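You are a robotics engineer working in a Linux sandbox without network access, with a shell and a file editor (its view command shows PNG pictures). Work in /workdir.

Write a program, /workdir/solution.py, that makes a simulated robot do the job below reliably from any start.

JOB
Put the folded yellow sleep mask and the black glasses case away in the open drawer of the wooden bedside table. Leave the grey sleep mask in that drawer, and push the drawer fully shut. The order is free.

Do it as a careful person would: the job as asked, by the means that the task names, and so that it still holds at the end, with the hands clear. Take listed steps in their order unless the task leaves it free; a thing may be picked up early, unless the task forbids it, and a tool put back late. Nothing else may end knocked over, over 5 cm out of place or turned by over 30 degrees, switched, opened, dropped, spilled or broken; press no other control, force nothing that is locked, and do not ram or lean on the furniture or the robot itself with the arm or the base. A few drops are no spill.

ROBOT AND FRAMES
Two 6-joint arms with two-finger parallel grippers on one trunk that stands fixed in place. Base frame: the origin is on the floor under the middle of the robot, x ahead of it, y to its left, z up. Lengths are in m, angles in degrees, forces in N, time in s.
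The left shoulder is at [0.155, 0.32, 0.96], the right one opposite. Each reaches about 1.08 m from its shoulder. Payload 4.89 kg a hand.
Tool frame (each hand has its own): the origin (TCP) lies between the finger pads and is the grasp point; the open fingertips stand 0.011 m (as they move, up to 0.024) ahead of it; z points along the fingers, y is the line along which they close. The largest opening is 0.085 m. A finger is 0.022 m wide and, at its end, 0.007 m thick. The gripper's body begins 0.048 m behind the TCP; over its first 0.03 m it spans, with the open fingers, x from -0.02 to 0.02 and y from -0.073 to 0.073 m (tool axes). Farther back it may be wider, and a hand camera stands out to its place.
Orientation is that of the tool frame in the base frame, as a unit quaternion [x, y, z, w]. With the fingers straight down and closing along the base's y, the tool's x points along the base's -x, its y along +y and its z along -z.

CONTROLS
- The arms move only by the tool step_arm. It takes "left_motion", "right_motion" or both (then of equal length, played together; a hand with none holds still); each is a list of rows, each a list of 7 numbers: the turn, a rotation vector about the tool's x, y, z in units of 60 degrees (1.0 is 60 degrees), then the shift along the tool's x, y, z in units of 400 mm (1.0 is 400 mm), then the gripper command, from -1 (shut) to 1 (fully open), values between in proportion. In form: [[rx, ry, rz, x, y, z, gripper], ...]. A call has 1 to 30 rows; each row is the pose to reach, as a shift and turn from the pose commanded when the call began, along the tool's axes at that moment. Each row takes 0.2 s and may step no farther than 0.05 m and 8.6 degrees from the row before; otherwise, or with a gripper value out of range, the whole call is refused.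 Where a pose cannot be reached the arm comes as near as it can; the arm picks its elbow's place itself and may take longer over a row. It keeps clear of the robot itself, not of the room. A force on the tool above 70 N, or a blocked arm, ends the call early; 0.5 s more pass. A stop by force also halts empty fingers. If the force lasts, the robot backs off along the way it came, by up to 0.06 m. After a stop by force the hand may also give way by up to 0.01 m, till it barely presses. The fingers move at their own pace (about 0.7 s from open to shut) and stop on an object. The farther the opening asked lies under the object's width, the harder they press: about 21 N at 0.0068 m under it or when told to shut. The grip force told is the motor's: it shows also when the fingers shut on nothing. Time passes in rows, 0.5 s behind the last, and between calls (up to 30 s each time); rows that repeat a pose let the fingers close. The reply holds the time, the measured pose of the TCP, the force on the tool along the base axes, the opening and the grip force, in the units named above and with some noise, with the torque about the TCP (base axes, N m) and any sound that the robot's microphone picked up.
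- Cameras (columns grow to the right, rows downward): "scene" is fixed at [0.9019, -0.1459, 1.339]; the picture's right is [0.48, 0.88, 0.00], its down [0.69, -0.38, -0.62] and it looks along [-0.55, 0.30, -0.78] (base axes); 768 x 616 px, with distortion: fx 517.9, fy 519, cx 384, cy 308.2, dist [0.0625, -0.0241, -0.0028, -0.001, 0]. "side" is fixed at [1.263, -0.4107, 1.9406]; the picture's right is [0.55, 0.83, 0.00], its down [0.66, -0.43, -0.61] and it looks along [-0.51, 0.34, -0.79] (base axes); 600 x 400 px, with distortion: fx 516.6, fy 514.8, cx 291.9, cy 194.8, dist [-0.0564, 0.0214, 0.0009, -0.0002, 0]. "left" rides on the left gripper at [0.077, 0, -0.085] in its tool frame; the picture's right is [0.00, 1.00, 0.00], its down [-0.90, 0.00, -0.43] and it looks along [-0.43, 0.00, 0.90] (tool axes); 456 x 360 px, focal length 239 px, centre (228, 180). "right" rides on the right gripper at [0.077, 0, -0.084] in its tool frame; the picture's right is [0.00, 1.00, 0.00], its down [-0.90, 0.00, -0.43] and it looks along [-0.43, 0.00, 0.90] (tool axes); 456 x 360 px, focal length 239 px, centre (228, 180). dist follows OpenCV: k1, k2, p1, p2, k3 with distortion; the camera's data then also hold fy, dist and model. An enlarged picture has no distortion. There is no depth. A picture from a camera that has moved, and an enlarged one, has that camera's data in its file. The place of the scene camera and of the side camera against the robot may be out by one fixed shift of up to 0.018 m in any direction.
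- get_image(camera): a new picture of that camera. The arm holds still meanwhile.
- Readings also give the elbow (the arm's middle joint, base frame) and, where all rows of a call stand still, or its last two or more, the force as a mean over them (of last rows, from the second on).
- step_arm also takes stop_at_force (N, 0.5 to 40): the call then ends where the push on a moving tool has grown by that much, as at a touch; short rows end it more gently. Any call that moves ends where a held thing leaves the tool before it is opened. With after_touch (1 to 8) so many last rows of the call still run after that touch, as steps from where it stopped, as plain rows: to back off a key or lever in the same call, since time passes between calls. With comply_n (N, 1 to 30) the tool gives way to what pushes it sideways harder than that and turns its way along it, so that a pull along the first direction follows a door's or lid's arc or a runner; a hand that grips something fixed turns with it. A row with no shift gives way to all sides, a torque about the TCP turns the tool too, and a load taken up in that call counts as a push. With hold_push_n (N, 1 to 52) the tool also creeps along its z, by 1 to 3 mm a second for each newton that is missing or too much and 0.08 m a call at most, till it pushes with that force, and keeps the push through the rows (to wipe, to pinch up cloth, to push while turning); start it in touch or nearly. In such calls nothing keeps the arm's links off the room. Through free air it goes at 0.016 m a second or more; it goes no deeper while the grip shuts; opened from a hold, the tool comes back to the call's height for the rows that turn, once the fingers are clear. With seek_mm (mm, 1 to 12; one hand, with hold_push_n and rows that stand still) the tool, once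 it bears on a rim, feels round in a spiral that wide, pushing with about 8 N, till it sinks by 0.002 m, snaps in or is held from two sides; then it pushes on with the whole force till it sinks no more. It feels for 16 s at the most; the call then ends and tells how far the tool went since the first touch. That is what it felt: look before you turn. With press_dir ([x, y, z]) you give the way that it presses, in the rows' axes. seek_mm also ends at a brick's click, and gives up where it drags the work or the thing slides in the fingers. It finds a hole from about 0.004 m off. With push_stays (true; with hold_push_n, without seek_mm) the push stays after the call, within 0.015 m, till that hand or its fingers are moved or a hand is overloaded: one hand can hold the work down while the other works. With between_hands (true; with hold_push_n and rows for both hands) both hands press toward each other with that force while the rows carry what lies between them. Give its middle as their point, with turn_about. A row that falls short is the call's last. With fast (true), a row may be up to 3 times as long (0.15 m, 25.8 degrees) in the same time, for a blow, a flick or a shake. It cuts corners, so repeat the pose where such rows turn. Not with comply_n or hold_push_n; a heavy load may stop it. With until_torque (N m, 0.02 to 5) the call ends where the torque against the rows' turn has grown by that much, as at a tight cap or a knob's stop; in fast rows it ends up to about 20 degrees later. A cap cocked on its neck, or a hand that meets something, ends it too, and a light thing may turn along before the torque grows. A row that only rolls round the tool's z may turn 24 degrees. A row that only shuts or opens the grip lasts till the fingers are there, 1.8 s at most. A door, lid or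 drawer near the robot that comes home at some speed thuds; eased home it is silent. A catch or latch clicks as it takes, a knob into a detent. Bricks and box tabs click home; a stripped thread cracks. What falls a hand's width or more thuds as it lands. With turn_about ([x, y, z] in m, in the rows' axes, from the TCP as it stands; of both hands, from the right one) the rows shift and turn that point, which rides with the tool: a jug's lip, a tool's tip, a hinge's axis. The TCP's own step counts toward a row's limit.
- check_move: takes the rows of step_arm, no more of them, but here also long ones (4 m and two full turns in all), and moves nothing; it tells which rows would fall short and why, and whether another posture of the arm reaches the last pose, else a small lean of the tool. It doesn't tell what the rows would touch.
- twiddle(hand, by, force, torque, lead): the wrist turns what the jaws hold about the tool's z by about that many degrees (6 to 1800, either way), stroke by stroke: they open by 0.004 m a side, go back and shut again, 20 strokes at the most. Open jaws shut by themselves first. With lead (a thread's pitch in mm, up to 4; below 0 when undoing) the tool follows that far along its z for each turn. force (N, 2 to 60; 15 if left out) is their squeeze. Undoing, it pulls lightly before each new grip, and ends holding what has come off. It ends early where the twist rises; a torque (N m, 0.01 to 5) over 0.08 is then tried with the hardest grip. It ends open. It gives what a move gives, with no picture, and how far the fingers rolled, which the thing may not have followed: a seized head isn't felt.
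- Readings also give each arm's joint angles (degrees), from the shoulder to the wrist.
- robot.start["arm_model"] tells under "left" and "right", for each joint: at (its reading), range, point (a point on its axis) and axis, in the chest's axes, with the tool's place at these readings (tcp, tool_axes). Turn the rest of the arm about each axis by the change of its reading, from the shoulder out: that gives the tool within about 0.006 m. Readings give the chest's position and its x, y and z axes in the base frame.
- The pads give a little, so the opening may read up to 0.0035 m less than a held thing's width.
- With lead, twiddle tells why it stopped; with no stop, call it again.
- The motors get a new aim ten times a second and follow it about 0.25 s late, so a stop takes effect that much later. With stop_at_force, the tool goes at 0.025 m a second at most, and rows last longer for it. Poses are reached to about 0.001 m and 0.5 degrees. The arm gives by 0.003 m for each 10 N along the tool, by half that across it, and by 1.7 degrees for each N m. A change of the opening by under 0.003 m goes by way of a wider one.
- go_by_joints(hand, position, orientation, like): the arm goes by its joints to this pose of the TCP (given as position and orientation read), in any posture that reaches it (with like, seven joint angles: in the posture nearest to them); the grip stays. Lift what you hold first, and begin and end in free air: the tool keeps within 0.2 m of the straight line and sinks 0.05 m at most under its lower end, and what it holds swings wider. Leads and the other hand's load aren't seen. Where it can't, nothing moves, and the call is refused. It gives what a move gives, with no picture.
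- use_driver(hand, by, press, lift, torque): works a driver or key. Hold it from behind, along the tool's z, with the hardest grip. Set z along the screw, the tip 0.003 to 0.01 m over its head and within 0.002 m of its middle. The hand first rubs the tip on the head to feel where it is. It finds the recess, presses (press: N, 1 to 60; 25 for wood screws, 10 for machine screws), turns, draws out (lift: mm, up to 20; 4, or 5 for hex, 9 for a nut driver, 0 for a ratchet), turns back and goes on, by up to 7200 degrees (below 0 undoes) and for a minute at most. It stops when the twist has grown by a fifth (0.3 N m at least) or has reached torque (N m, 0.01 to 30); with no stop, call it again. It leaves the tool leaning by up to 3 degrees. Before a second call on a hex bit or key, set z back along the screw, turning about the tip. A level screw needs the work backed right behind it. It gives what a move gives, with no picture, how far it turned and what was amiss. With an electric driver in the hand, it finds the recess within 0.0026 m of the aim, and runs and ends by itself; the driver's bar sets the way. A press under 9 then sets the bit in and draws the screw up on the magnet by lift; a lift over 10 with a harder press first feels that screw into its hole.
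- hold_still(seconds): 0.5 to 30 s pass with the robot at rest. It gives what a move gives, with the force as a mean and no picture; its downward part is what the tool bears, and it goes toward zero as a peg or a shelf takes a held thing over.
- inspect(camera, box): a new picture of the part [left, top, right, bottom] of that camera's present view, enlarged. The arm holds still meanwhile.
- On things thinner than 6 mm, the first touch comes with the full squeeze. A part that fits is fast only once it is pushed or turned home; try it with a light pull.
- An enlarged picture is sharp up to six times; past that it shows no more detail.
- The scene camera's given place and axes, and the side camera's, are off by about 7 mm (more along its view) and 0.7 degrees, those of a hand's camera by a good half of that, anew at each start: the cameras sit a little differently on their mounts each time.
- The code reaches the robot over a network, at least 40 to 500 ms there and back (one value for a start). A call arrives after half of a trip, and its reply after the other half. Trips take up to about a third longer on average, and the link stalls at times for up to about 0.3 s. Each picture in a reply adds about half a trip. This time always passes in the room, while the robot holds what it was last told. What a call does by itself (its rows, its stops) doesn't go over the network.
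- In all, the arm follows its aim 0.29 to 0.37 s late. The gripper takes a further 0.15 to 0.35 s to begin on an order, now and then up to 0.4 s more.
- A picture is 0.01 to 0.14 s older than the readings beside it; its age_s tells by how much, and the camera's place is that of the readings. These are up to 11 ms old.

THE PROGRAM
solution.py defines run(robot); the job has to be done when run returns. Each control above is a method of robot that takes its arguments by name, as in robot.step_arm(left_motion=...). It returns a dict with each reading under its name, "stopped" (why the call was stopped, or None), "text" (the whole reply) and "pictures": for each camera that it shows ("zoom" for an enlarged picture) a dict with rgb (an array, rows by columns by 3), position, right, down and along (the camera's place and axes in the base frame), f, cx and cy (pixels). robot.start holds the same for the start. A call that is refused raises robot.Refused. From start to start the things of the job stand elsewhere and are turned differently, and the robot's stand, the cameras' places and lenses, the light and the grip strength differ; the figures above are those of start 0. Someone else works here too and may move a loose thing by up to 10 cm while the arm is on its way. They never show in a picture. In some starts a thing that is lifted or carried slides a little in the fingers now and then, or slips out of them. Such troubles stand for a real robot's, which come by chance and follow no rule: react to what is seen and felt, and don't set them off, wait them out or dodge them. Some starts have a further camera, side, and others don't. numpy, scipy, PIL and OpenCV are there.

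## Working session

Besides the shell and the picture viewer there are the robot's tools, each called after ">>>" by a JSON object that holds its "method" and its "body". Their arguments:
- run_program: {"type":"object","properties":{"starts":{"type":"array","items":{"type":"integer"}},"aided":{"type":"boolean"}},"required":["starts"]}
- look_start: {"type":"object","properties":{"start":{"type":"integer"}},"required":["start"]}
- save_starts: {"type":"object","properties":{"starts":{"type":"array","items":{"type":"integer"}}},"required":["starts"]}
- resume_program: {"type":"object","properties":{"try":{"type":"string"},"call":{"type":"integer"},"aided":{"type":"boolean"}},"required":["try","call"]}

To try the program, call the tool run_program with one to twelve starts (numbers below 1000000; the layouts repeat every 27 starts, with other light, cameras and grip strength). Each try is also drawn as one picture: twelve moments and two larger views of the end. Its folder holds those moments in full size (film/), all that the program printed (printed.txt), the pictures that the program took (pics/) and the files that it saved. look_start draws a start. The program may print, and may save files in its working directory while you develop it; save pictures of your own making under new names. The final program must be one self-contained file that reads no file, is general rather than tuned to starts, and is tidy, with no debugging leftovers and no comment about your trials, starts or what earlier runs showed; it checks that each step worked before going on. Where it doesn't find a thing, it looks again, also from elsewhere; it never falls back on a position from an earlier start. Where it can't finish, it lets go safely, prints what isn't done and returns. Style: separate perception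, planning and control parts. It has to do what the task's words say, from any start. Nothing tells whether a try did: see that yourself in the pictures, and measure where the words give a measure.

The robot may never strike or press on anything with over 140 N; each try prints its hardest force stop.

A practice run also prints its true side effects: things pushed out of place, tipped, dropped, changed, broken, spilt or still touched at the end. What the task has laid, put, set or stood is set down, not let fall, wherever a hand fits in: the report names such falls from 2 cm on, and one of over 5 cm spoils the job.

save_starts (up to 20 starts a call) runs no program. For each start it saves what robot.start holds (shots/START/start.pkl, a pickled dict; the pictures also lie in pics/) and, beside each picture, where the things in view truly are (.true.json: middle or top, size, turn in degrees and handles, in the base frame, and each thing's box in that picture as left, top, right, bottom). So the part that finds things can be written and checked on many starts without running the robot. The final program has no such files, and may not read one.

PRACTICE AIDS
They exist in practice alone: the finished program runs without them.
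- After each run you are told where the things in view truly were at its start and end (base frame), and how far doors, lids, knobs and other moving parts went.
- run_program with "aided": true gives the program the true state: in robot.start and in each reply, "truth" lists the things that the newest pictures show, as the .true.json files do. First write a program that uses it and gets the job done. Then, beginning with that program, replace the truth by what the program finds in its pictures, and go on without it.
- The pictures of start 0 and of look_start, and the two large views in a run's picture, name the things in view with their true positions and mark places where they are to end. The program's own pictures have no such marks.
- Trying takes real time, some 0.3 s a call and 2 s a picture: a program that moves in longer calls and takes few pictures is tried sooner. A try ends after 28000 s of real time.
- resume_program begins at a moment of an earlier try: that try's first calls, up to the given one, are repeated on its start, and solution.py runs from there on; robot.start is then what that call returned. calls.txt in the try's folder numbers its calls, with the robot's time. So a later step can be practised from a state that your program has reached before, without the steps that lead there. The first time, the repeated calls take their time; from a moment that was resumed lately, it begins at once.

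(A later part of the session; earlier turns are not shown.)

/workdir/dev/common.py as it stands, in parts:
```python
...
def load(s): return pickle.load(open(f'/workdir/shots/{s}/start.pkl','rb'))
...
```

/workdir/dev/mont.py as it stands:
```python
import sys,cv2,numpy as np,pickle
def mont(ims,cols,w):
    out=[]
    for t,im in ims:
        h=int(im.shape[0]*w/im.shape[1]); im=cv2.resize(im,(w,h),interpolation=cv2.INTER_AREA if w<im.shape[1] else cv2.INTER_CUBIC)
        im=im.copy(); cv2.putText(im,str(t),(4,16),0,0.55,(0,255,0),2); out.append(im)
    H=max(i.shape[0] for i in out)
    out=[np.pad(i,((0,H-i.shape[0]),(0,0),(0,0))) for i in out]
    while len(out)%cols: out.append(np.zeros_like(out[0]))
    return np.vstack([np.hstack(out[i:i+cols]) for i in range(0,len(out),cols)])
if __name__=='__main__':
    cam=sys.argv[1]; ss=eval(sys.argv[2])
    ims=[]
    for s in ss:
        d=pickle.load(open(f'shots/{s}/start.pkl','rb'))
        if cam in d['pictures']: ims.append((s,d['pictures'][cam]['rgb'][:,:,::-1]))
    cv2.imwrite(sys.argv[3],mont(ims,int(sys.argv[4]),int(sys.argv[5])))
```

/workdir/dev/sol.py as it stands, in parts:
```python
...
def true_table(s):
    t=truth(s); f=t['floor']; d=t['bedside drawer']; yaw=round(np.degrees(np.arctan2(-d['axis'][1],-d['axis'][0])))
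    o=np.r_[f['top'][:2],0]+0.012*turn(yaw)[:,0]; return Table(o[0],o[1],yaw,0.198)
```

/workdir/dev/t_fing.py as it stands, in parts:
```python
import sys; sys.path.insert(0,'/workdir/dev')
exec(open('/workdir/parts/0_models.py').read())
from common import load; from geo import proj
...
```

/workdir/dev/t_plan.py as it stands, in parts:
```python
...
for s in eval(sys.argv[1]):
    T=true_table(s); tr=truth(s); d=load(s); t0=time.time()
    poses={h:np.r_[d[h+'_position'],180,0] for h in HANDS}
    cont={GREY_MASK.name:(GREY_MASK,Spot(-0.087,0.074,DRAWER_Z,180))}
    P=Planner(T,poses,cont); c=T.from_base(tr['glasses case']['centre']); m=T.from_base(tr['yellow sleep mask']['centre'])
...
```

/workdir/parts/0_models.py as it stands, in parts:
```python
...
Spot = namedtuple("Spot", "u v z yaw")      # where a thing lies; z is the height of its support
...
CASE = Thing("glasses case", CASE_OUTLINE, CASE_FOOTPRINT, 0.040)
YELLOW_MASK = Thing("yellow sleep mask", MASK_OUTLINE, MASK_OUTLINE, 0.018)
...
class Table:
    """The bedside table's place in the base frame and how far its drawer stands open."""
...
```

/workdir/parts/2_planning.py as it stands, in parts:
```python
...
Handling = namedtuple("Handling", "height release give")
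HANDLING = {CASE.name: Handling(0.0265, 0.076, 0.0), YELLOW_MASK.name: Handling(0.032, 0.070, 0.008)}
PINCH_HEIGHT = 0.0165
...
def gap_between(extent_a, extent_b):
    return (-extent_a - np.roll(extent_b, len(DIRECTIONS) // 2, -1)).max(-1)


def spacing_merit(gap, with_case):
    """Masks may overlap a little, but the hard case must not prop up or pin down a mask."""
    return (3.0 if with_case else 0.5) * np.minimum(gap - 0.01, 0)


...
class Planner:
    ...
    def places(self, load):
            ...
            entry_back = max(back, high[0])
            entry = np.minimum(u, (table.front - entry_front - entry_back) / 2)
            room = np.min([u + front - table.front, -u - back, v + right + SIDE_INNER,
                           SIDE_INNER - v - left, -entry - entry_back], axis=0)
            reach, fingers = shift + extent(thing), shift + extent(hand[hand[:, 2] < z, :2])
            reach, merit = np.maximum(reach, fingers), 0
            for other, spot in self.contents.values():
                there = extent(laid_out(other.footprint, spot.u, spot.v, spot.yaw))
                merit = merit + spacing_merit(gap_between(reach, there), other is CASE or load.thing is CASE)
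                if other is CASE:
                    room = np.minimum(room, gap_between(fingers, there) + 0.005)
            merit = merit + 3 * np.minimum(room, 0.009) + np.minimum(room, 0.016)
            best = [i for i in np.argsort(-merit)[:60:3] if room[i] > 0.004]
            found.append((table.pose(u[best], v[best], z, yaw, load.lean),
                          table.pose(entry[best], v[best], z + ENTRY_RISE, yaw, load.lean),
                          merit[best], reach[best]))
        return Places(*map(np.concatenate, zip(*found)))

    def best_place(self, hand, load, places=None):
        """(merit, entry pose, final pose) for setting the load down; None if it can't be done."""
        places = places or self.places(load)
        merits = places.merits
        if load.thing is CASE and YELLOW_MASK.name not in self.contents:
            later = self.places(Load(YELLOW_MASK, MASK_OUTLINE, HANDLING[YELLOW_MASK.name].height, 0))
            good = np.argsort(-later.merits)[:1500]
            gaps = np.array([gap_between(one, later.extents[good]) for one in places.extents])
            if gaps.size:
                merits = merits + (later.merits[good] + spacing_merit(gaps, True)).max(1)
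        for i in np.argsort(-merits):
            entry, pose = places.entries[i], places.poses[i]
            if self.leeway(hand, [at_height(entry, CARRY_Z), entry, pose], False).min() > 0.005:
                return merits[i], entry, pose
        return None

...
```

```bash
cd /workdir && grep -v "^  find" runs/019_start2/printed.txt | cut -c1-200 | sed -n 1,110p
```

```text
   [9] 20.6 r n=17  T=[-0.5585, -0.5768, 0.8841] w=0.0852 F=[0.0, -0.1, 0.5]  
   [10] 23.6 l n=11  T=[0.0436, -0.0012, 0.6507] w=0.0852 F=[-0.4, 0.0, 0.8]  
  measure_table 8 ([0.5214, 0.302, 45.1487, 0.1992], [3.0, -1.3, 6.7, -0.5, 2.1, 2.1], ('err', [-0.9, 1.7]))
   [12] 39.0 l n=9  T=[0.1944, 0.0456, 0.5897] w=0.0852 F=[0.1, -0.2, 0.5]  
  measure_case [0.1915, 0.0514, 0.4725, -1.6174]
   [14] 41.5 l n=4  T=[0.1908, 0.0497, 0.5387] w=0.0852 F=[-0.3, 0.1, 0.2]  
  measure_case [0.1918, 0.0515, 0.4725, -2.4347]
   [16] 43.8 l n=3  T=[0.1917, 0.051, 0.5387] w=0.0852 F=[-0.2, 0.2, 0.2]  
   [17] 47.8 l n=16 {'stop': 4} T=[0.1922, 0.0536, 0.4988] w=0.0852 F=[0.8, 0.2, 0.5]  
  measure_case [0.192, 0.0516, 0.4725, -1.8739]
   [19] 52.3 l n=9  T=[0.1922, 0.0533, 0.4999] w=0.0696 F=[-1.1, -1.2, 3.6]  
   [20] 53.9 l n=4  T=[0.1922, 0.0533, 0.4999] w=0.0696 F=[-1.0, 0.1, 2.7]  
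   [21] 56.0 l n=7  T=[0.1922, 0.0525, 0.5437] w=0.0696 F=[0.1, 0.0, -0.8]  
   [22] 61.6 l n=17  T=[-0.0865, -0.0963, 0.5453] w=0.0696 F=[-0.4, 0.0, -1.6]  
  in hand 12 TRUE [-0.0868, -0.1013, 0.538] yaw -149.1 tilt 1 z [0.518, 0.559]
   [24] 65.5 l n=15 {'stop': 5} T=[-0.0862, -0.0935, 0.4709] w=0.0696 F=[-0.3, 0.6, 0.5]  
   [25] 69.2 l n=15 {'stop': 5} T=[-0.0853, -0.0938, 0.3989] w=0.0696 F=[-0.1, -0.1, -1.2]  
   [26] 73.1 l n=15 {'stop': 5} T=[-0.0634, -0.0929, 0.358] w=0.0696 F=[0.1, 0.9, -1.7]  
   [27] 75.3 l n=7 {'stop': 3} T=[-0.0633, -0.0958, 0.3451] w=0.0696 F=[0.9, -0.7, -0.4]  
   [28] 78.3 l n=13 {'stop': 3} T=[-0.0627, -0.0947, 0.334] w=0.0696 F=[-0.3, -0.4, 1.1] stopped in row 12 (left hand): the force on the tool changed by as muc 
  in hand 13 TRUE [-0.0627, -0.1, 0.327] yaw -149.1 tilt 1 z [0.306, 0.348]
   [30] 81.2 l n=9  T=[-0.0627, -0.0947, 0.334] w=0.0769 F=[0.6, 0.1, -0.3]  
   [31] 85.3 l n=17 {'stop': 12} T=[-0.0632, -0.0949, 0.4175] w=0.0769 F=[0.6, -0.5, 0.7]  
   [32] 89.5 l n=17 {'stop': 12} T=[-0.0623, -0.0951, 0.4924] w=0.0769 F=[-1.2, 0.2, 0.2]  
   [33] 91.2 l n=5  T=[-0.0643, -0.0959, 0.5804] w=0.0769 F=[0.3, -0.6, 0.4]  
   [34] 94.0 l n=10  T=[0.0464, 0.0007, 0.6513] w=0.0769 F=[-0.1, 0.5, -0.8]  
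   [35] 96.2 l n=6  T=[0.0464, 0.0007, 0.6513] w=0.0829 F=[0.7, -0.7, 0.4]  
  measure_table 14 ([0.5224, 0.3001, 45.1614, 0.2014], [3.0, -1.7, 2.3, -1.1, 1.9, 1.1], ('err', [-0.4, 3.8]))
  measure_case [-0.0642, -0.0989, 0.307, 28.1237]
   [41] 127.2 l n=18  T=[-0.3287, -0.3651, 0.5955] w=0.0849 F=[0.7, -0.1, -0.5]  
   [43] 130.9 l n=4  T=[-0.336, -0.3738, 0.5471] w=0.0849 F=[0.1, -0.5, 0.0]  
   [45] 134.5 l n=6  T=[-0.3348, -0.373, 0.5234] w=0.0849 F=[-0.1, -0.4, 0.5]  
   [46] 137.4 l n=18 {'stop': 3} T=[-0.3329, -0.3733, 0.5065] w=0.0849 F=[-0.3, -0.1, 2.8] stopped in row 12 (left hand): the force on the tool changed by as muc 
   [48] 141.8 l n=27 {'hold': 4} T=[-0.3333, -0.3737, 0.5093] w=0.0806 F=[0.2, 0.1, -0.3] stopped in row 6 (left hand): the held thing left the tool; the comman 
Trying again: the fingers did not get a proper hold of the yellow sleep mask.
   [49] 144.8 l n=9  T=[-0.3333, -0.3738, 0.5098] w=0.0850 F=[0.1, 1.3, 0.1]  
   [50] 146.5 l n=5  T=[-0.3312, -0.373, 0.5779] w=0.0850 F=[0.0, -0.1, -0.5]  
   [51] 148.5 l n=6  T=[-0.3313, -0.373, 0.5777] w=0.0850 F=[-0.3, -0.2, 0.2]  
   [56] 160.9 l n=3  T=[-0.3344, -0.3713, 0.5971] w=0.0850 F=[0.0, -0.4, -0.1]  
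   [58] 164.0 l n=4  T=[-0.3329, -0.3749, 0.5468] w=0.0850 F=[0.0, 0.3, -0.7]  
   [60] 168.0 l n=6  T=[-0.3351, -0.373, 0.5229] w=0.0850 F=[-0.9, -0.3, -0.5]  
   [61] 171.1 l n=18 {'stop': 3} T=[-0.3363, -0.3751, 0.5068] w=0.0850 F=[-0.4, -0.4, 1.4] stopped in row 13 (left hand): the force on the tool changed by as muc 
   [63] 174.9 l n=27 {'hold': 4} T=[-0.336, -0.3761, 0.5101] w=0.0775 F=[0.1, -0.8, 0.7] stopped in row 6 (left hand): the held thing left the tool; the comman 
Trying again: the fingers did not get a proper hold of the yellow sleep mask.
   [64] 177.9 l n=9  T=[-0.336, -0.3763, 0.5098] w=0.0836 F=[-0.7, -0.1, 0.8]  
   [65] 179.6 l n=5  T=[-0.3374, -0.3766, 0.5784] w=0.0836 F=[-0.2, 0.0, -0.3]  
   [66] 181.6 l n=6  T=[-0.3374, -0.3766, 0.5783] w=0.0836 F=[-0.1, 0.8, 1.1]  
   [71] 193.2 l n=3  T=[-0.3336, -0.3772, 0.5961] w=0.0836 F=[-0.5, -0.7, 0.0]  
   [73] 196.3 l n=4  T=[-0.3348, -0.3757, 0.5456] w=0.0836 F=[-0.7, 0.1, 0.5]  
   [75] 199.9 l n=6  T=[-0.3324, -0.3745, 0.5248] w=0.0836 F=[0.2, 1.1, 0.4]  
   [76] 203.1 l n=19 {'stop': 3} T=[-0.3336, -0.3754, 0.5074] w=0.0840 F=[-0.5, -0.3, 2.4] stopped in row 13 (left hand): the force on the tool changed by as muc 
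   [78] 207.2 l n=27 {'hold': 4} T=[-0.3335, -0.3754, 0.5115] w=0.0759 F=[-0.5, -0.4, 0.7] stopped in row 7 (left hand): the held thing left the tool; the comman 
Trying again: the fingers did not get a proper hold of the yellow sleep mask.
   [79] 210.6 l n=9  T=[-0.3335, -0.3759, 0.5115] w=0.0835 F=[0.4, -0.9, -0.2]  
   [80] 212.3 l n=5  T=[-0.3328, -0.3767, 0.5785] w=0.0835 F=[-0.4, -0.1, 0.3]  
   [81] 214.3 l n=6  T=[-0.3328, -0.3767, 0.5783] w=0.0835 F=[-0.5, -0.3, 0.5]  
   [86] 226.9 l n=3  T=[-0.3341, -0.3759, 0.5972] w=0.0835 F=[1.3, -0.1, -0.7]  
   [88] 230.1 l n=4  T=[-0.3345, -0.3736, 0.5459] w=0.0835 F=[0.3, 0.0, -0.8]  
   [90] 233.8 l n=6  T=[-0.3343, -0.3766, 0.5228] w=0.0835 F=[-0.5, 0.2, 0.0]  
   [91] 236.8 l n=18 {'stop': 3} T=[-0.3352, -0.377, 0.5074] w=0.0838 F=[0.7, 0.1, 2.2] stopped in row 12 (left hand): the force on the tool changed by as muc 
   [93] 244.8 l n=27 {'hold': 4} T=[-0.3351, -0.377, 0.5203] w=0.0099 F=[-0.9, 0.0, 4.7]  
   [94] 246.8 l n=6  T=[-0.3339, -0.3769, 0.551] w=0.0099 F=[-0.5, 0.0, -0.4]  
   [95] 252.2 l n=22  T=[-0.0923, -0.0105, 0.5424] w=0.0099 F=[-0.3, -0.6, -0.4]  
  in hand 43 TRUE [-0.0987, -0.0016, 0.531] yaw False tilt None z 0.561
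   [97] 257.0 l n=20 {'stop': 5} T=[-0.0906, -0.0108, 0.4436] w=0.0099 F=[0.3, 0.2, -1.2]  
   [98] 261.6 l n=19 {'stop': 5} T=[-0.0875, -0.0096, 0.3638] w=0.0099 F=[-0.2, 0.2, 0.5]  
   [99] 263.8 l n=7 {'stop': 3} T=[-0.0916, -0.0102, 0.3513] w=0.0099 F=[-0.2, 0.2, 0.1]  
   [100] 266.6 l n=13 {'stop': 3} T=[-0.0891, -0.0098, 0.3393] w=0.0099 F=[-0.5, 0.1, 0.7] stopped in row 11 (left hand): the force on the tool changed by as muc 
  in hand 44 TRUE [-0.0951, -0.0009, 0.328] yaw False tilt None z 0.358
   [102] 270.7 l n=9  T=[-0.0889, -0.0106, 0.3386] w=0.0700 F=[-0.4, 0.0, -0.9]  
   [103] 274.9 l n=17 {'stop': 12} T=[-0.0911, -0.0089, 0.4234] w=0.0700 F=[-0.1, 0.2, -0.3]  
   [104] 278.8 l n=16 {'stop': 12} T=[-0.0894, -0.0094, 0.4919] w=0.0700 F=[0.6, 0.7, 0.4]  
   [105] 280.6 l n=5  T=[-0.0891, -0.0089, 0.5802] w=0.0700 F=[0.2, -0.5, 0.3]  
   [106] 284.0 l n=13  T=[0.0467, -0.0012, 0.65] w=0.0700 F=[-0.7, 0.3, 0.2]  
   [107] 286.5 l n=6  T=[0.0467, -0.0012, 0.65] w=0.0850 F=[-1.1, 0.2, -0.2]  
  measure_table 45 ([0.5216, 0.302, 45.0814, 0.1994], [2.9, -1.2, 6.4, -0.7, 2.5, 2.5], ('err', [-1.1, 1.9]))
  measure_case [-0.0638, -0.0963, 0.307, 29.8698]
   [109] 296.6 l n=6  T=[0.046, -0.003, 0.65] w=0.0002 F=[0.8, -0.9, 1.0]  
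   [110] 300.2 l n=14  T=[-0.226, -0.0599, 0.4802] w=0.0002 F=[0.1, -0.2, -0.8]  
   [111] 304.3 l n=17 {'stop': 5} T=[-0.2236, -0.0606, 0.4103] w=0.0002 F=[0.1, -1.0, -0.5]  
   [112] 309.3 l n=21 {'stop': 20} T=[-0.1225, -0.0601, 0.4093] w=0.0002 F=[-3.3, -1.4, -0.3]  
   [113] 314.2 l n=21 {'stop': 20} T=[-0.029, -0.0597, 0.41] w=0.0002 F=[-2.9, -1.8, 1.2]  
   [114] 317.4 l n=12 {'stop': 10} T=[-0.0127, -0.0593, 0.4112] w=0.0002 F=[-1.5, -4.0, 1.4]  
   [115] 318.9 l n=11 {'stop': 10} T=[-0.0116, -0.0595, 0.4108] w=0.0002 F=[-2.2, -0.8, -0.2] stopped in row 5 (left hand): the force on the tool changed by as much 
blocked True short by 0.001422685174409093
   [116] 323.3 l n=18  T=[-0.065, -0.0583, 0.6588] w=0.0002 F=[-0.4, 0.6, -0.3]  
cpu 116 s
```

```bash
cd /workdir && cat runs/019_start4/printed.txt | cut -c1-200 | sed -n 1,115p
```

```text
  find_table 0.559 0.189 45 1.58
  find 7 glasses case 0.88 [0.084, -0.081, 0.4725, 64.0] TRUE [0.0774, -0.0665, 0.493] yaw -112.0 tilt 1 z [0.472, 0.514]
  find 7 glasses case 0.48 [0.066, -0.292, 0.49, 2.0] TRUE [0.0774, -0.0665, 0.493] yaw -112.0 tilt 1 z [0.472, 0.514]
  find 7 glasses case 0.34 [0.01, -0.292, 0.49, 22.0] TRUE [0.0774, -0.0665, 0.493] yaw -112.0 tilt 1 z [0.472, 0.514]
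  find 7 glasses case 0.87 [0.076, -0.069, 0.4725, 66.0] TRUE [0.0774, -0.0665, 0.493] yaw -112.0 tilt 1 z [0.472, 0.514]
  find 7 glasses case 0.74 [0.076, -0.077, 0.4725, 70.0] TRUE [0.0774, -0.0665, 0.493] yaw -112.0 tilt 1 z [0.472, 0.514]
   [9] 23.3 r n=16  T=[-0.5794, -0.5114, 0.883] w=0.0853 F=[-0.1, 0.7, -0.3]  
   [10] 26.2 l n=11  T=[0.0466, -0.0011, 0.6524] w=0.0854 F=[-0.5, 0.8, 0.7]  
  measure_table 8 ([0.556, 0.1971, 45.654, 0.1982], [-1.0, 2.2, -4.9, -1.3, 0.1, 1.5], ('err', [-0.7, 0.1]))
  find 8 glasses case 0.50 [-0.0847, 0.07, 0.307, 98.0] TRUE [0.0734, -0.0752, 0.493] yaw -112.7 tilt 1 z [0.472, 0.514]
  find 8 yellow sleep mask 0.28 [-0.0847, 0.076, 0.307, 182.0] TRUE [-0.3493, -0.3695, 0.498] yaw False tilt None z 0.51
  find 8 grey sleep mask 0.95 [-0.0887, 0.076, 0.307, 182.0] TRUE [-0.1031, 0.0754, 0.315] yaw False tilt None z 0.327
  find 8 glasses case 0.27 [-0.0827, 0.07, 0.307, 98.0] TRUE [0.0734, -0.0752, 0.493] yaw -112.7 tilt 1 z [0.472, 0.514]
  find 8 yellow sleep mask 0.34 [-0.0867, 0.076, 0.307, 182.0] TRUE [-0.3493, -0.3695, 0.498] yaw False tilt None z 0.51
   [12] 41.4 l n=14  T=[0.0752, -0.068, 0.5872] w=0.0854 F=[0.4, 0.3, 0.4]  
  find 9 glasses case 0.94 [0.076, -0.071, 0.4725, 68.0] TRUE [0.0734, -0.0752, 0.493] yaw -112.7 tilt 1 z [0.472, 0.514]
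  measure_case [0.0747, -0.0734, 0.4725, 68.5471]
   [14] 43.8 l n=4  T=[0.0726, -0.0732, 0.5387] w=0.0854 F=[0.5, -0.5, 0.3]  
  find 10 glasses case 0.94 [0.0767, -0.0694, 0.4725, 68.0] TRUE [0.0734, -0.0752, 0.493] yaw -112.7 tilt 1 z [0.472, 0.514]
  measure_case [0.0742, -0.0729, 0.4725, 67.4425]
   [16] 46.0 l n=3  T=[0.0745, -0.0725, 0.5388] w=0.0854 F=[-0.1, 0.0, -0.5]  
   [17] 50.0 l n=16 {'stop': 4} T=[0.0762, -0.0742, 0.5004] w=0.0854 F=[-0.3, 0.4, 1.1]  
  find 11 glasses case 0.81 [0.0722, -0.0689, 0.4725, 66.0] TRUE [0.0699, -0.073, 0.493] yaw -113.7 tilt 15 z [0.465, 0.52]
  measure_case [0.0694, -0.071, 0.4725, 67.5934]
   [19] 54.7 l n=9  T=[0.0759, -0.0738, 0.5011] w=0.0593 F=[-1.2, 0.9, 3.3]  
   [20] 56.2 l n=4  T=[0.0759, -0.0738, 0.5011] w=0.0593 F=[-0.2, 0.6, 3.2]  
   [21] 58.3 l n=7  T=[0.0748, -0.0722, 0.5436] w=0.0593 F=[0.4, 0.6, -1.0]  
   [22] 62.5 l n=11  T=[-0.0837, -0.0938, 0.5466] w=0.0593 F=[-0.9, 0.5, -0.5]  
  in hand 12 TRUE [-0.0853, -0.096, 0.544] yaw -147.7 tilt 35 z [0.509, 0.579]
   [24] 67.7 l n=22 {'stop': 5} T=[-0.084, -0.0968, 0.4354] w=0.0593 F=[0.0, -1.2, -1.3]  
   [25] 72.8 l n=22 {'stop': 5} T=[-0.0691, -0.0964, 0.3583] w=0.0593 F=[0.3, -0.2, -0.2]  
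   [26] 74.9 l n=7 {'stop': 3} T=[-0.0691, -0.0943, 0.3446] w=0.0593 F=[-0.1, -0.6, -1.2]  
   [27] 77.3 l n=13 {'stop': 3} T=[-0.0679, -0.0952, 0.3354] w=0.0593 F=[0.9, -0.1, 0.3] stopped in row 9 (left hand): the force on the tool changed by as much 
  in hand 13 TRUE [-0.069, -0.0969, 0.333] yaw -147.7 tilt 35 z [0.297, 0.368]
   [29] 80.5 l n=9  T=[-0.0677, -0.0953, 0.3359] w=0.0757 F=[-0.4, 0.4, 0.2]  
   [30] 84.6 l n=17 {'stop': 12} T=[-0.0686, -0.0957, 0.4192] w=0.0757 F=[0.4, 1.2, 0.0]  
   [31] 88.7 l n=17 {'stop': 12} T=[-0.0686, -0.0953, 0.493] w=0.0757 F=[1.0, -0.2, 0.2]  
   [32] 90.4 l n=5  T=[-0.0685, -0.0933, 0.5818] w=0.0757 F=[0.7, 0.2, 0.0]  
   [33] 93.2 l n=10  T=[0.0454, -0.0026, 0.6481] w=0.0757 F=[-0.5, -0.3, -0.4]  
   [34] 95.1 l n=6  T=[0.0453, -0.0026, 0.6482] w=0.0849 F=[-0.3, 0.8, 0.4]  
  measure_table 14 ([0.5557, 0.1973, 45.6404, 0.1982], [-0.9, 2.2, -5.1, -1.5, 0.2, 2.0], ('err', [-0.7, -0.3]))
  find 14 glasses case 0.78 [-0.0787, -0.094, 0.307, 38.0] TRUE [-0.071, -0.0923, 0.327] yaw -145.6 tilt 15 z [0.3, 0.354]
  find 14 yellow sleep mask 0.28 [-0.0847, 0.076, 0.307, 182.0] TRUE [-0.3492, -0.3699, 0.498] yaw False tilt None z 0.51
  find 14 grey sleep mask 0.96 [-0.0887, 0.076, 0.307, 182.0] TRUE [-0.1031, 0.075, 0.315] yaw False tilt None z 0.327
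  find 14 glasses case 0.78 [-0.0787, -0.094, 0.307, 38.0] TRUE [-0.071, -0.0923, 0.327] yaw -145.6 tilt 15 z [0.3, 0.354]
  find 14 yellow sleep mask 0.34 [-0.0867, 0.076, 0.307, 182.0] TRUE [-0.3492, -0.3699, 0.498] yaw False tilt None z 0.51
  measure_case [-0.0667, -0.0921, 0.307, 28.4985]
  find 14 yellow sleep mask 0.34 [-0.0867, 0.076, 0.307, 182.0] TRUE [-0.3492, -0.3699, 0.498] yaw False tilt None z 0.51
  find 18 yellow sleep mask 0.86 [-0.338, -0.384, 0.49, 158.0] TRUE [-0.3492, -0.3699, 0.498] yaw False tilt None z 0.51
  find 18 yellow sleep mask 0.89 [-0.338, -0.376, 0.49, 156.0] TRUE [-0.3492, -0.3699, 0.498] yaw False tilt None z 0.51
   [40] 125.2 l n=22  T=[0.1587, 0.6689, 0.8836] w=0.0849 F=[-0.4, 0.3, 0.6]  
   [41] 128.3 r n=12  T=[-0.2801, -0.2377, 0.7611] w=0.0853 F=[0.2, 0.3, 0.2]  
   [42] 131.2 r n=11  T=[-0.0531, -0.0351, 0.6705] w=0.0853 F=[-0.1, -0.6, -0.2]  
  measure_table 19 ([0.5562, 0.1966, 44.86, 0.1998], [-2.9, 1.9, -3.8, -0.1, 0.3, 0.4], ('err', [-0.6, 0.4]))
  find 19 glasses case 0.78 [-0.0803, -0.096, 0.307, 36.0] TRUE [-0.0696, -0.0924, 0.327] yaw -144.9 tilt 15 z [0.3, 0.354]
  find 19 yellow sleep mask 0.29 [-0.0863, 0.076, 0.307, 182.0] TRUE [-0.344, -0.3738, 0.498] yaw False tilt None z 0.51
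  find 19 grey sleep mask 0.94 [-0.0903, 0.076, 0.307, 182.0] TRUE [-0.104, 0.0744, 0.315] yaw False tilt None z 0.327
  find 19 glasses case 0.78 [-0.0803, -0.096, 0.307, 36.0] TRUE [-0.0696, -0.0924, 0.327] yaw -144.9 tilt 15 z [0.3, 0.354]
  find 19 yellow sleep mask 0.35 [-0.0883, 0.076, 0.307, 182.0] TRUE [-0.344, -0.3738, 0.498] yaw False tilt None z 0.51
  measure_case [-0.0797, -0.0965, 0.307, 34.531]
  find 19 yellow sleep mask 0.35 [-0.0883, 0.076, 0.307, 182.0] TRUE [-0.344, -0.3738, 0.498] yaw False tilt None z 0.51
   [44] 146.7 r n=21  T=[-0.3388, -0.3795, 0.6015] w=0.0853 F=[0.0, 0.1, -0.2]  
  find 20 yellow sleep mask 0.88 [-0.33, -0.378, 0.49, 158.0] TRUE [-0.344, -0.3738, 0.498] yaw False tilt None z 0.51
   [46] 150.1 r n=4  T=[-0.328, -0.3791, 0.5484] w=0.0853 F=[0.2, 0.3, 0.1]  
  find 21 yellow sleep mask 0.85 [-0.33, -0.378, 0.49, 158.0] TRUE [-0.344, -0.3738, 0.498] yaw False tilt None z 0.51
   [48] 153.9 r n=6  T=[-0.3305, -0.377, 0.522] w=0.0853 F=[0.7, 0.8, -0.6]  
   [49] 156.5 r n=17 {'stop': 3} T=[-0.3308, -0.3768, 0.5067] w=0.0853 F=[0.3, -0.2, 3.5] stopped in row 10 (right hand): the force on the tool changed by as mu 
  find 22 yellow sleep mask 0.72 [-0.332, -0.376, 0.49, 160.0] TRUE [-0.344, -0.3738, 0.497] yaw False tilt None z 0.507
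   [51] 170.9 r n=27 {'hold': 4} T=[-0.3301, -0.3766, 0.52] w=0.0095 F=[0.7, -1.5, 4.8]  
   [52] 172.8 r n=6  T=[-0.3317, -0.3777, 0.5504] w=0.0095 F=[0.5, 0.4, 0.0]  
   [53] 176.2 r n=12  T=[-0.189, -0.1546, 0.5473] w=0.0095 F=[0.0, -0.5, -0.1]  
   [54] 179.1 r n=11  T=[-0.0854, 0.0074, 0.5427] w=0.0095 F=[0.7, 0.3, -0.1]  
  in hand 23 TRUE [-0.0932, 0.0172, 0.532] yaw False tilt None z 0.562
   [56] 183.9 r n=20 {'stop': 5} T=[-0.0867, 0.0039, 0.445] w=0.0095 F=[-0.4, 0.1, 0.7]  
   [57] 188.4 r n=19 {'stop': 5} T=[-0.0859, 0.0048, 0.3657] w=0.0095 F=[-0.5, -0.3, -0.4]  
   [58] 190.6 r n=7 {'stop': 3} T=[-0.0865, 0.005, 0.3501] w=0.0095 F=[0.3, -0.1, -0.8]  
   [59] 193.6 r n=13 {'stop': 3} T=[-0.0846, 0.0047, 0.3383] w=0.0095 F=[-0.4, -0.7, 1.9] stopped in row 12 (right hand): the force on the tool changed by as mu 
  in hand 24 TRUE [-0.0925, 0.0136, 0.329] yaw False tilt None z 0.357
   [61] 197.0 r n=9  T=[-0.085, 0.0048, 0.3379] w=0.0702 F=[0.3, 0.7, 0.4]  
   [62] 201.1 r n=17 {'stop': 12} T=[-0.0846, 0.0045, 0.4229] w=0.0702 F=[0.3, 0.5, -0.2]  
   [63] 205.0 r n=16 {'stop': 12} T=[-0.0849, 0.0044, 0.4929] w=0.0702 F=[-0.2, -0.2, -0.3]  
   [64] 206.7 r n=5  T=[-0.0845, 0.0041, 0.5773] w=0.0702 F=[-0.8, 0.9, -0.1]  
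   [65] 210.6 r n=16  T=[-0.056, -0.0363, 0.6754] w=0.0702 F=[-0.1, -0.4, 0.4]  
   [66] 212.9 r n=6  T=[-0.056, -0.0363, 0.6753] w=0.0853 F=[0.3, 0.4, -0.3]  
  measure_table 25 ([0.5562, 0.1963, 44.9014, 0.1997], [-2.8, 1.9, -3.5, -0.1, 0.4, 0.5], ('err', [-0.4, 0.7]))
  find 25 glasses case 0.73 [-0.0742, -0.098, 0.307, 34.0] TRUE [-0.0695, -0.0921, 0.327] yaw -144.9 tilt 15 z [0.3, 0.354]
  find 25 yellow sleep mask 0.84 [-0.0922, -0.008, 0.307, 128.0] TRUE [-0.1001, 0.0033, 0.318] yaw False tilt None z 0.334
  find 25 grey sleep mask 0.82 [-0.0902, 0.084, 0.307, 194.0] TRUE [-0.1016, 0.0797, 0.314] yaw False tilt None z 0.327
  find 25 glasses case 0.73 [-0.0742, -0.096, 0.307, 34.0] TRUE [-0.0695, -0.0921, 0.327] yaw -144.9 tilt 15 z [0.3, 0.354]
  find 25 grey sleep mask 0.81 [-0.0902, 0.084, 0.307, 194.0] TRUE [-0.1016, 0.0797, 0.314] yaw False tilt None z 0.327
  find 25 glasses case 0.73 [-0.0742, -0.096, 0.307, 34.0] TRUE [-0.0695, -0.0921, 0.327] yaw -144.9 tilt 15 z [0.3, 0.354]
  measure_case [-0.0738, -0.0942, 0.307, 33.84]
   [68] 222.7 r n=12  T=[-0.3882, -0.2634, 0.7947] w=0.0853 F=[0.2, -0.4, 0.2]  
   [69] 225.6 r n=11  T=[-0.6271, -0.4295, 0.8747] w=0.0853 F=[-0.4, 0.7, 0.1]  
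   [70] 230.8 l n=22  T=[0.0451, -0.0009, 0.6508] w=0.0849 F=[0.2, -0.6, 0.2]  
  measure_table 26 ([0.556, 0.1974, 45.6523, 0.1982], [-1.0, 2.6, -4.7, -1.6, 0.3, 1.8], ('err', [-1.0, -0.1]))
  find 26 glasses case 0.69 [-0.0767, -0.096, 0.307, 34.0] TRUE [-0.0714, -0.0921, 0.327] yaw -145.7 tilt 15 z [0.3, 0.354]
  find 26 yellow sleep mask 0.83 [-0.0907, -0.008, 0.307, 128.0] TRUE [-0.1007, 0.0037, 0.318] yaw False tilt None z 0.334
  find 26 grey sleep mask 0.85 [-0.0867, 0.084, 0.307, 194.0] TRUE [-0.1012, 0.0801, 0.314] yaw False tilt None z 0.327
  find 26 glasses case 0.69 [-0.0767, -0.096, 0.307, 34.0] TRUE [-0.0714, -0.0921, 0.327] yaw -145.7 tilt 15 z [0.3, 0.354]
  find 26 yellow sleep mask 0.72 [-0.0907, -0.01, 0.307, 128.0] TRUE [-0.1007, 0.0037, 0.318] yaw False tilt None z 0.334
  find 26 glasses case 0.71 [-0.0787, -0.096, 0.307, 36.0] TRUE [-0.0714, -0.0921, 0.327] yaw -145.7 tilt 15 z [0.3, 0.354]
  measure_case [-0.0686, -0.0893, 0.307, 32.6623]
   [72] 240.8 l n=6  T=[0.0446, -0.0024, 0.6508] w=0.0001 F=[-0.2, -0.2, 0.8]  
   [73] 244.3 l n=14  T=[-0.2226, -0.0608, 0.4809] w=0.0001 F=[-0.3, 0.6, -0.4]  
   [74] 248.5 l n=17 {'stop': 5} T=[-0.2235, -0.0604, 0.4099] w=0.0001 F=[-0.2, 0.3, 0.0]  
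   [75] 253.6 l n=22 {'stop': 20} T=[-0.1225, -0.059, 0.4094] w=0.0001 F=[-2.7, -4.0, -0.3]  
   [76] 258.5 l n=21 {'stop': 20} T=[-0.031, -0.0581, 0.4087] w=0.0001 F=[-2.9, -2.6, -2.0]  
   [77] 261.6 l n=12 {'stop': 10} T=[-0.0122, -0.0582, 0.4095] w=0.0001 F=[-5.3, -1.9, -0.2]  ['heard: thud']
   [78] 263.0 l n=12 {'stop': 10} T=[-0.0123, -0.0581, 0.4095] w=0.0001 F=[-2.8, -0.9, -0.5] stopped in row 4 (left hand): the force on the tool changed by as much 
blocked True short by 0.0021322093538011164
   [79] 267.3 l n=18  T=[-0.0655, -0.0615, 0.6599] w=0.0001 F=[0.1, 0.7, 0.0]  
cpu 89 s
```

```bash
cd /workdir && cat > dev/rv.py <<'E'
import pickle,cv2,numpy as np,sys
sys.path.insert(0,'/workdir/dev')
from mont import mont
items=[]
for a in sys.argv[3:]:
    d,idx=a.split(':'); R=pickle.load(open(f'/workdir/runs/{d}/rec.pkl','rb'))
    for i in idx.split(','): items.append((f'{d} {i}',np.ascontiguousarray(R[int(i)]['picture']['rgb'][...,::-1])))
cv2.imwrite('/workdir/dev/m1.png',mont(items,int(sys.argv[1]),int(sys.argv[2])))
E
python3 dev/rv.py 3 600 019_start4:9,10,11,12,24,26
```

```text
(no output)
```

View /workdir/dev/m1.png

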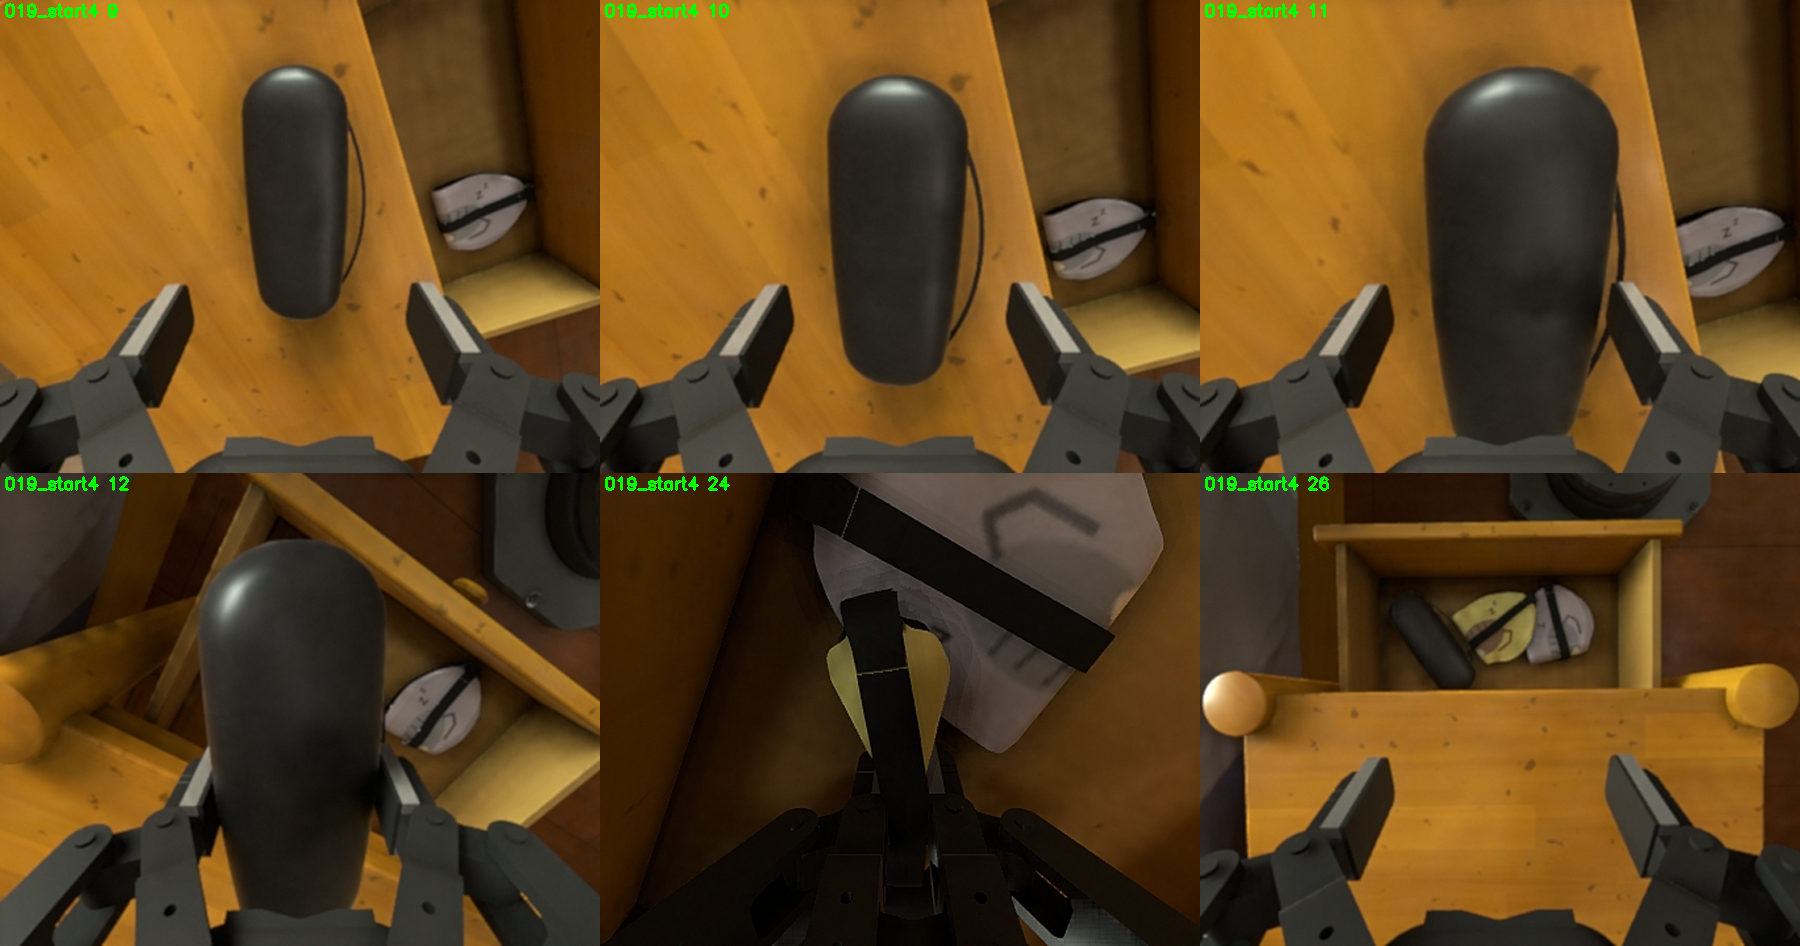

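```bash
cd /workdir && python3 - <<'E'
def sub(f,a,b,n=1):
    s=open(f).read(); assert s.count(a)>=1,(f,a); open(f,'w').write(s.replace(a,b) if n==0 else s.replace(a,b,n))
M,P,L,C=['parts/'+x for x in('0_models.py','1_perception.py','2_planning.py','3_control.py')]
sub(L,'''def spacing_merit(gap, with_case):
    """Masks may overlap a little, but the hard case must not prop up or pin down a mask."""
    return (3.0 if with_case else 0.5) * np.minimum(gap - 0.01, 0)
''','''def spacing_merit(gap):
    """Things should lie flat, well clear of walls and of each other."""
    return 3 * np.minimum(gap, 0.01) + np.minimum(gap, 0.02) - 0.05
''')
sub(L,'''                merit = merit + spacing_merit(gap_between(reach, there), other is CASE or load.thing is CASE)
                if other is CASE:
                    room = np.minimum(room, gap_between(fingers, there) + 0.005)
            merit = merit + 3 * np.minimum(room, 0.009) + np.minimum(room, 0.016)
''','''                merit = merit + spacing_merit(gap_between(reach, there))
                room = np.minimum(room, gap_between(fingers, there))
            merit = merit + spacing_merit(room)
''')
sub(L,"spacing_merit(gaps, True)","spacing_merit(gaps)")
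sub(L,"CASE.name: Handling(0.0265, 0.076, 0.0), YELLOW_MASK.name: Handling(0.032, 0.070, 0.008)","CASE.name: Handling(0.0265, 0.080, 0.0), YELLOW_MASK.name: Handling(0.032, 0.070, 0.0)")
s=open('dev/t_plan.py').read()
s=s.replace("T=true_table(s);","T=true_table(s); SL=float(sys.argv[2]); T=Table(T.x,T.y,T.yaw,SL);").replace("Spot(-0.087,0.074","Spot(-0.087+0.198-SL,0.075")
open('dev/t_plan.py','w').write(s)
E
python3 dev/t_plan.py "[0,2,4,6,12,15,21]" 0.255
```

```text
--- 0 table 0.484 0.337 45 case [0.233 0.182] -168.0
left rest [  0.533  -0.503   0.88  170.      0.   ] look [-180.  -24.] grasp [-168.    0.] [0.07] routes 3 3 place -0.1735 [ -0.137  -0.08    0.334 116.      0.   ] entry -0.137 [0.031]
left rest [  0.533  -0.503   0.88  170.      0.   ] look [-180.  -24.] grasp [-22.   0.] [0.063] routes 3 3 place -0.0245 [  -0.068   -0.015    0.339 -148.       0.   ] entry -0.118 [0.029]
('left', -0.12) 4.5s
--- 2 table 0.519 0.302 45 case [0.19  0.051] -182.0
left rest [  0.533  -0.503   0.88  170.      0.   ] look [-180.  -24.] grasp [178.   0.] [0.07] routes 3 3 place -0.1735 [ -0.137  -0.08    0.334 116.      0.   ] entry -0.137 [0.033]
left rest [  0.533  -0.503   0.88  170.      0.   ] look [-180.  -24.] grasp [-22.   0.] [0.054] routes 3 3 place -0.0245 [  -0.068   -0.015    0.339 -148.       0.   ] entry -0.118 [0.033]
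('left', -0.06) 4.5s
--- 4 table 0.555 0.196 45 case [ 0.075 -0.074] -112.0
left rest [  0.511  -0.584   0.88  160.      0.   ] look [-180.  -24.] grasp [68.  0.] [0.07] routes 3 3 place -0.1735 [ -0.137  -0.08    0.334 116.      0.   ] entry -0.137 [0.033]
right rest [  0.19    0.777   0.88  250.      0.   ] look [30.    -1.608] grasp [-22.   0.] [0.03] routes 3 3 place -0.0245 [  -0.068   -0.015    0.339 -148.       0.   ] entry -0.118 [0.023]
('right', -0.06) 6.3s
--- 6 table 0.682 0.096 0 case [ 0.2   -0.106] -123.0
right rest [  0.511   0.584   0.88  200.      0.   ] look [150.    -22.392] grasp [-123.   15.] [0.017] routes 3 3 place -0.0855 [  -0.047   -0.025    0.334 -180.      15.   ] entry -0.093 [0.014]
right rest [  0.511   0.584   0.88  200.      0.   ] look [150.    -22.392] grasp [-22.   0.] [0.015] routes 3 3 place -0.0053 [-0.146 -0.095  0.339 48.     0.   ] entry -0.146 [0.017]
('left', 0.06) 4.7s
--- 12 table 0.414 0.337 45 case [0.223 0.011] 121.0
left rest [  0.533  -0.503   0.88  170.      0.   ] look [-180.  -24.] grasp [121.   0.] [0.07] routes 3 3 place -0.1735 [ -0.137  -0.08    0.334 116.      0.   ] entry -0.137 [0.025]
left rest [  0.533  -0.503   0.88  170.      0.   ] look [-180.  -24.] grasp [-22.   0.] [0.065] routes 3 3 place -0.0250 [  -0.068   -0.015    0.339 -140.       0.   ] entry -0.114 [0.02]
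('right', -0.12) 4.4s
--- 15 table 0.484 0.196 45 case [0.102 0.032] 31.0
left rest [  0.476  -0.66    0.88  150.      0.   ] look [-180.  -24.] grasp [31.  0.] [0.07] routes 3 3 place -0.1735 [ -0.137  -0.08    0.334 116.      0.   ] entry -0.137 [0.034]
left rest [  0.476  -0.66    0.88  150.      0.   ] look [-180.  -24.] grasp [-22.   0.] [0.035] routes 3 3 place -0.0245 [  -0.068   -0.015    0.339 -148.       0.   ] entry -0.118 [0.034]
('left', -0.12) 6.4s
--- 21 table 0.781 -0.504 0 case [0.168 0.022] 49.0
right rest [  0.224  -0.031   0.88  110.      0.   ] look [-180.  -24.] grasp [-131.    0.] [0.002] routes 3 3 place -0.1735 [ -0.137  -0.08    0.334 116.      0.   ] entry -0.137 [0.033]
right rest [  0.224  -0.031   0.88  110.      0.   ] look [-180.  -24.] grasp [-22.   0.] [0.061] routes 3 3 place -0.0245 [  -0.068   -0.015    0.339 -148.       0.   ] entry -0.118 [0.03]
('right', -0.06) 4.0s
```

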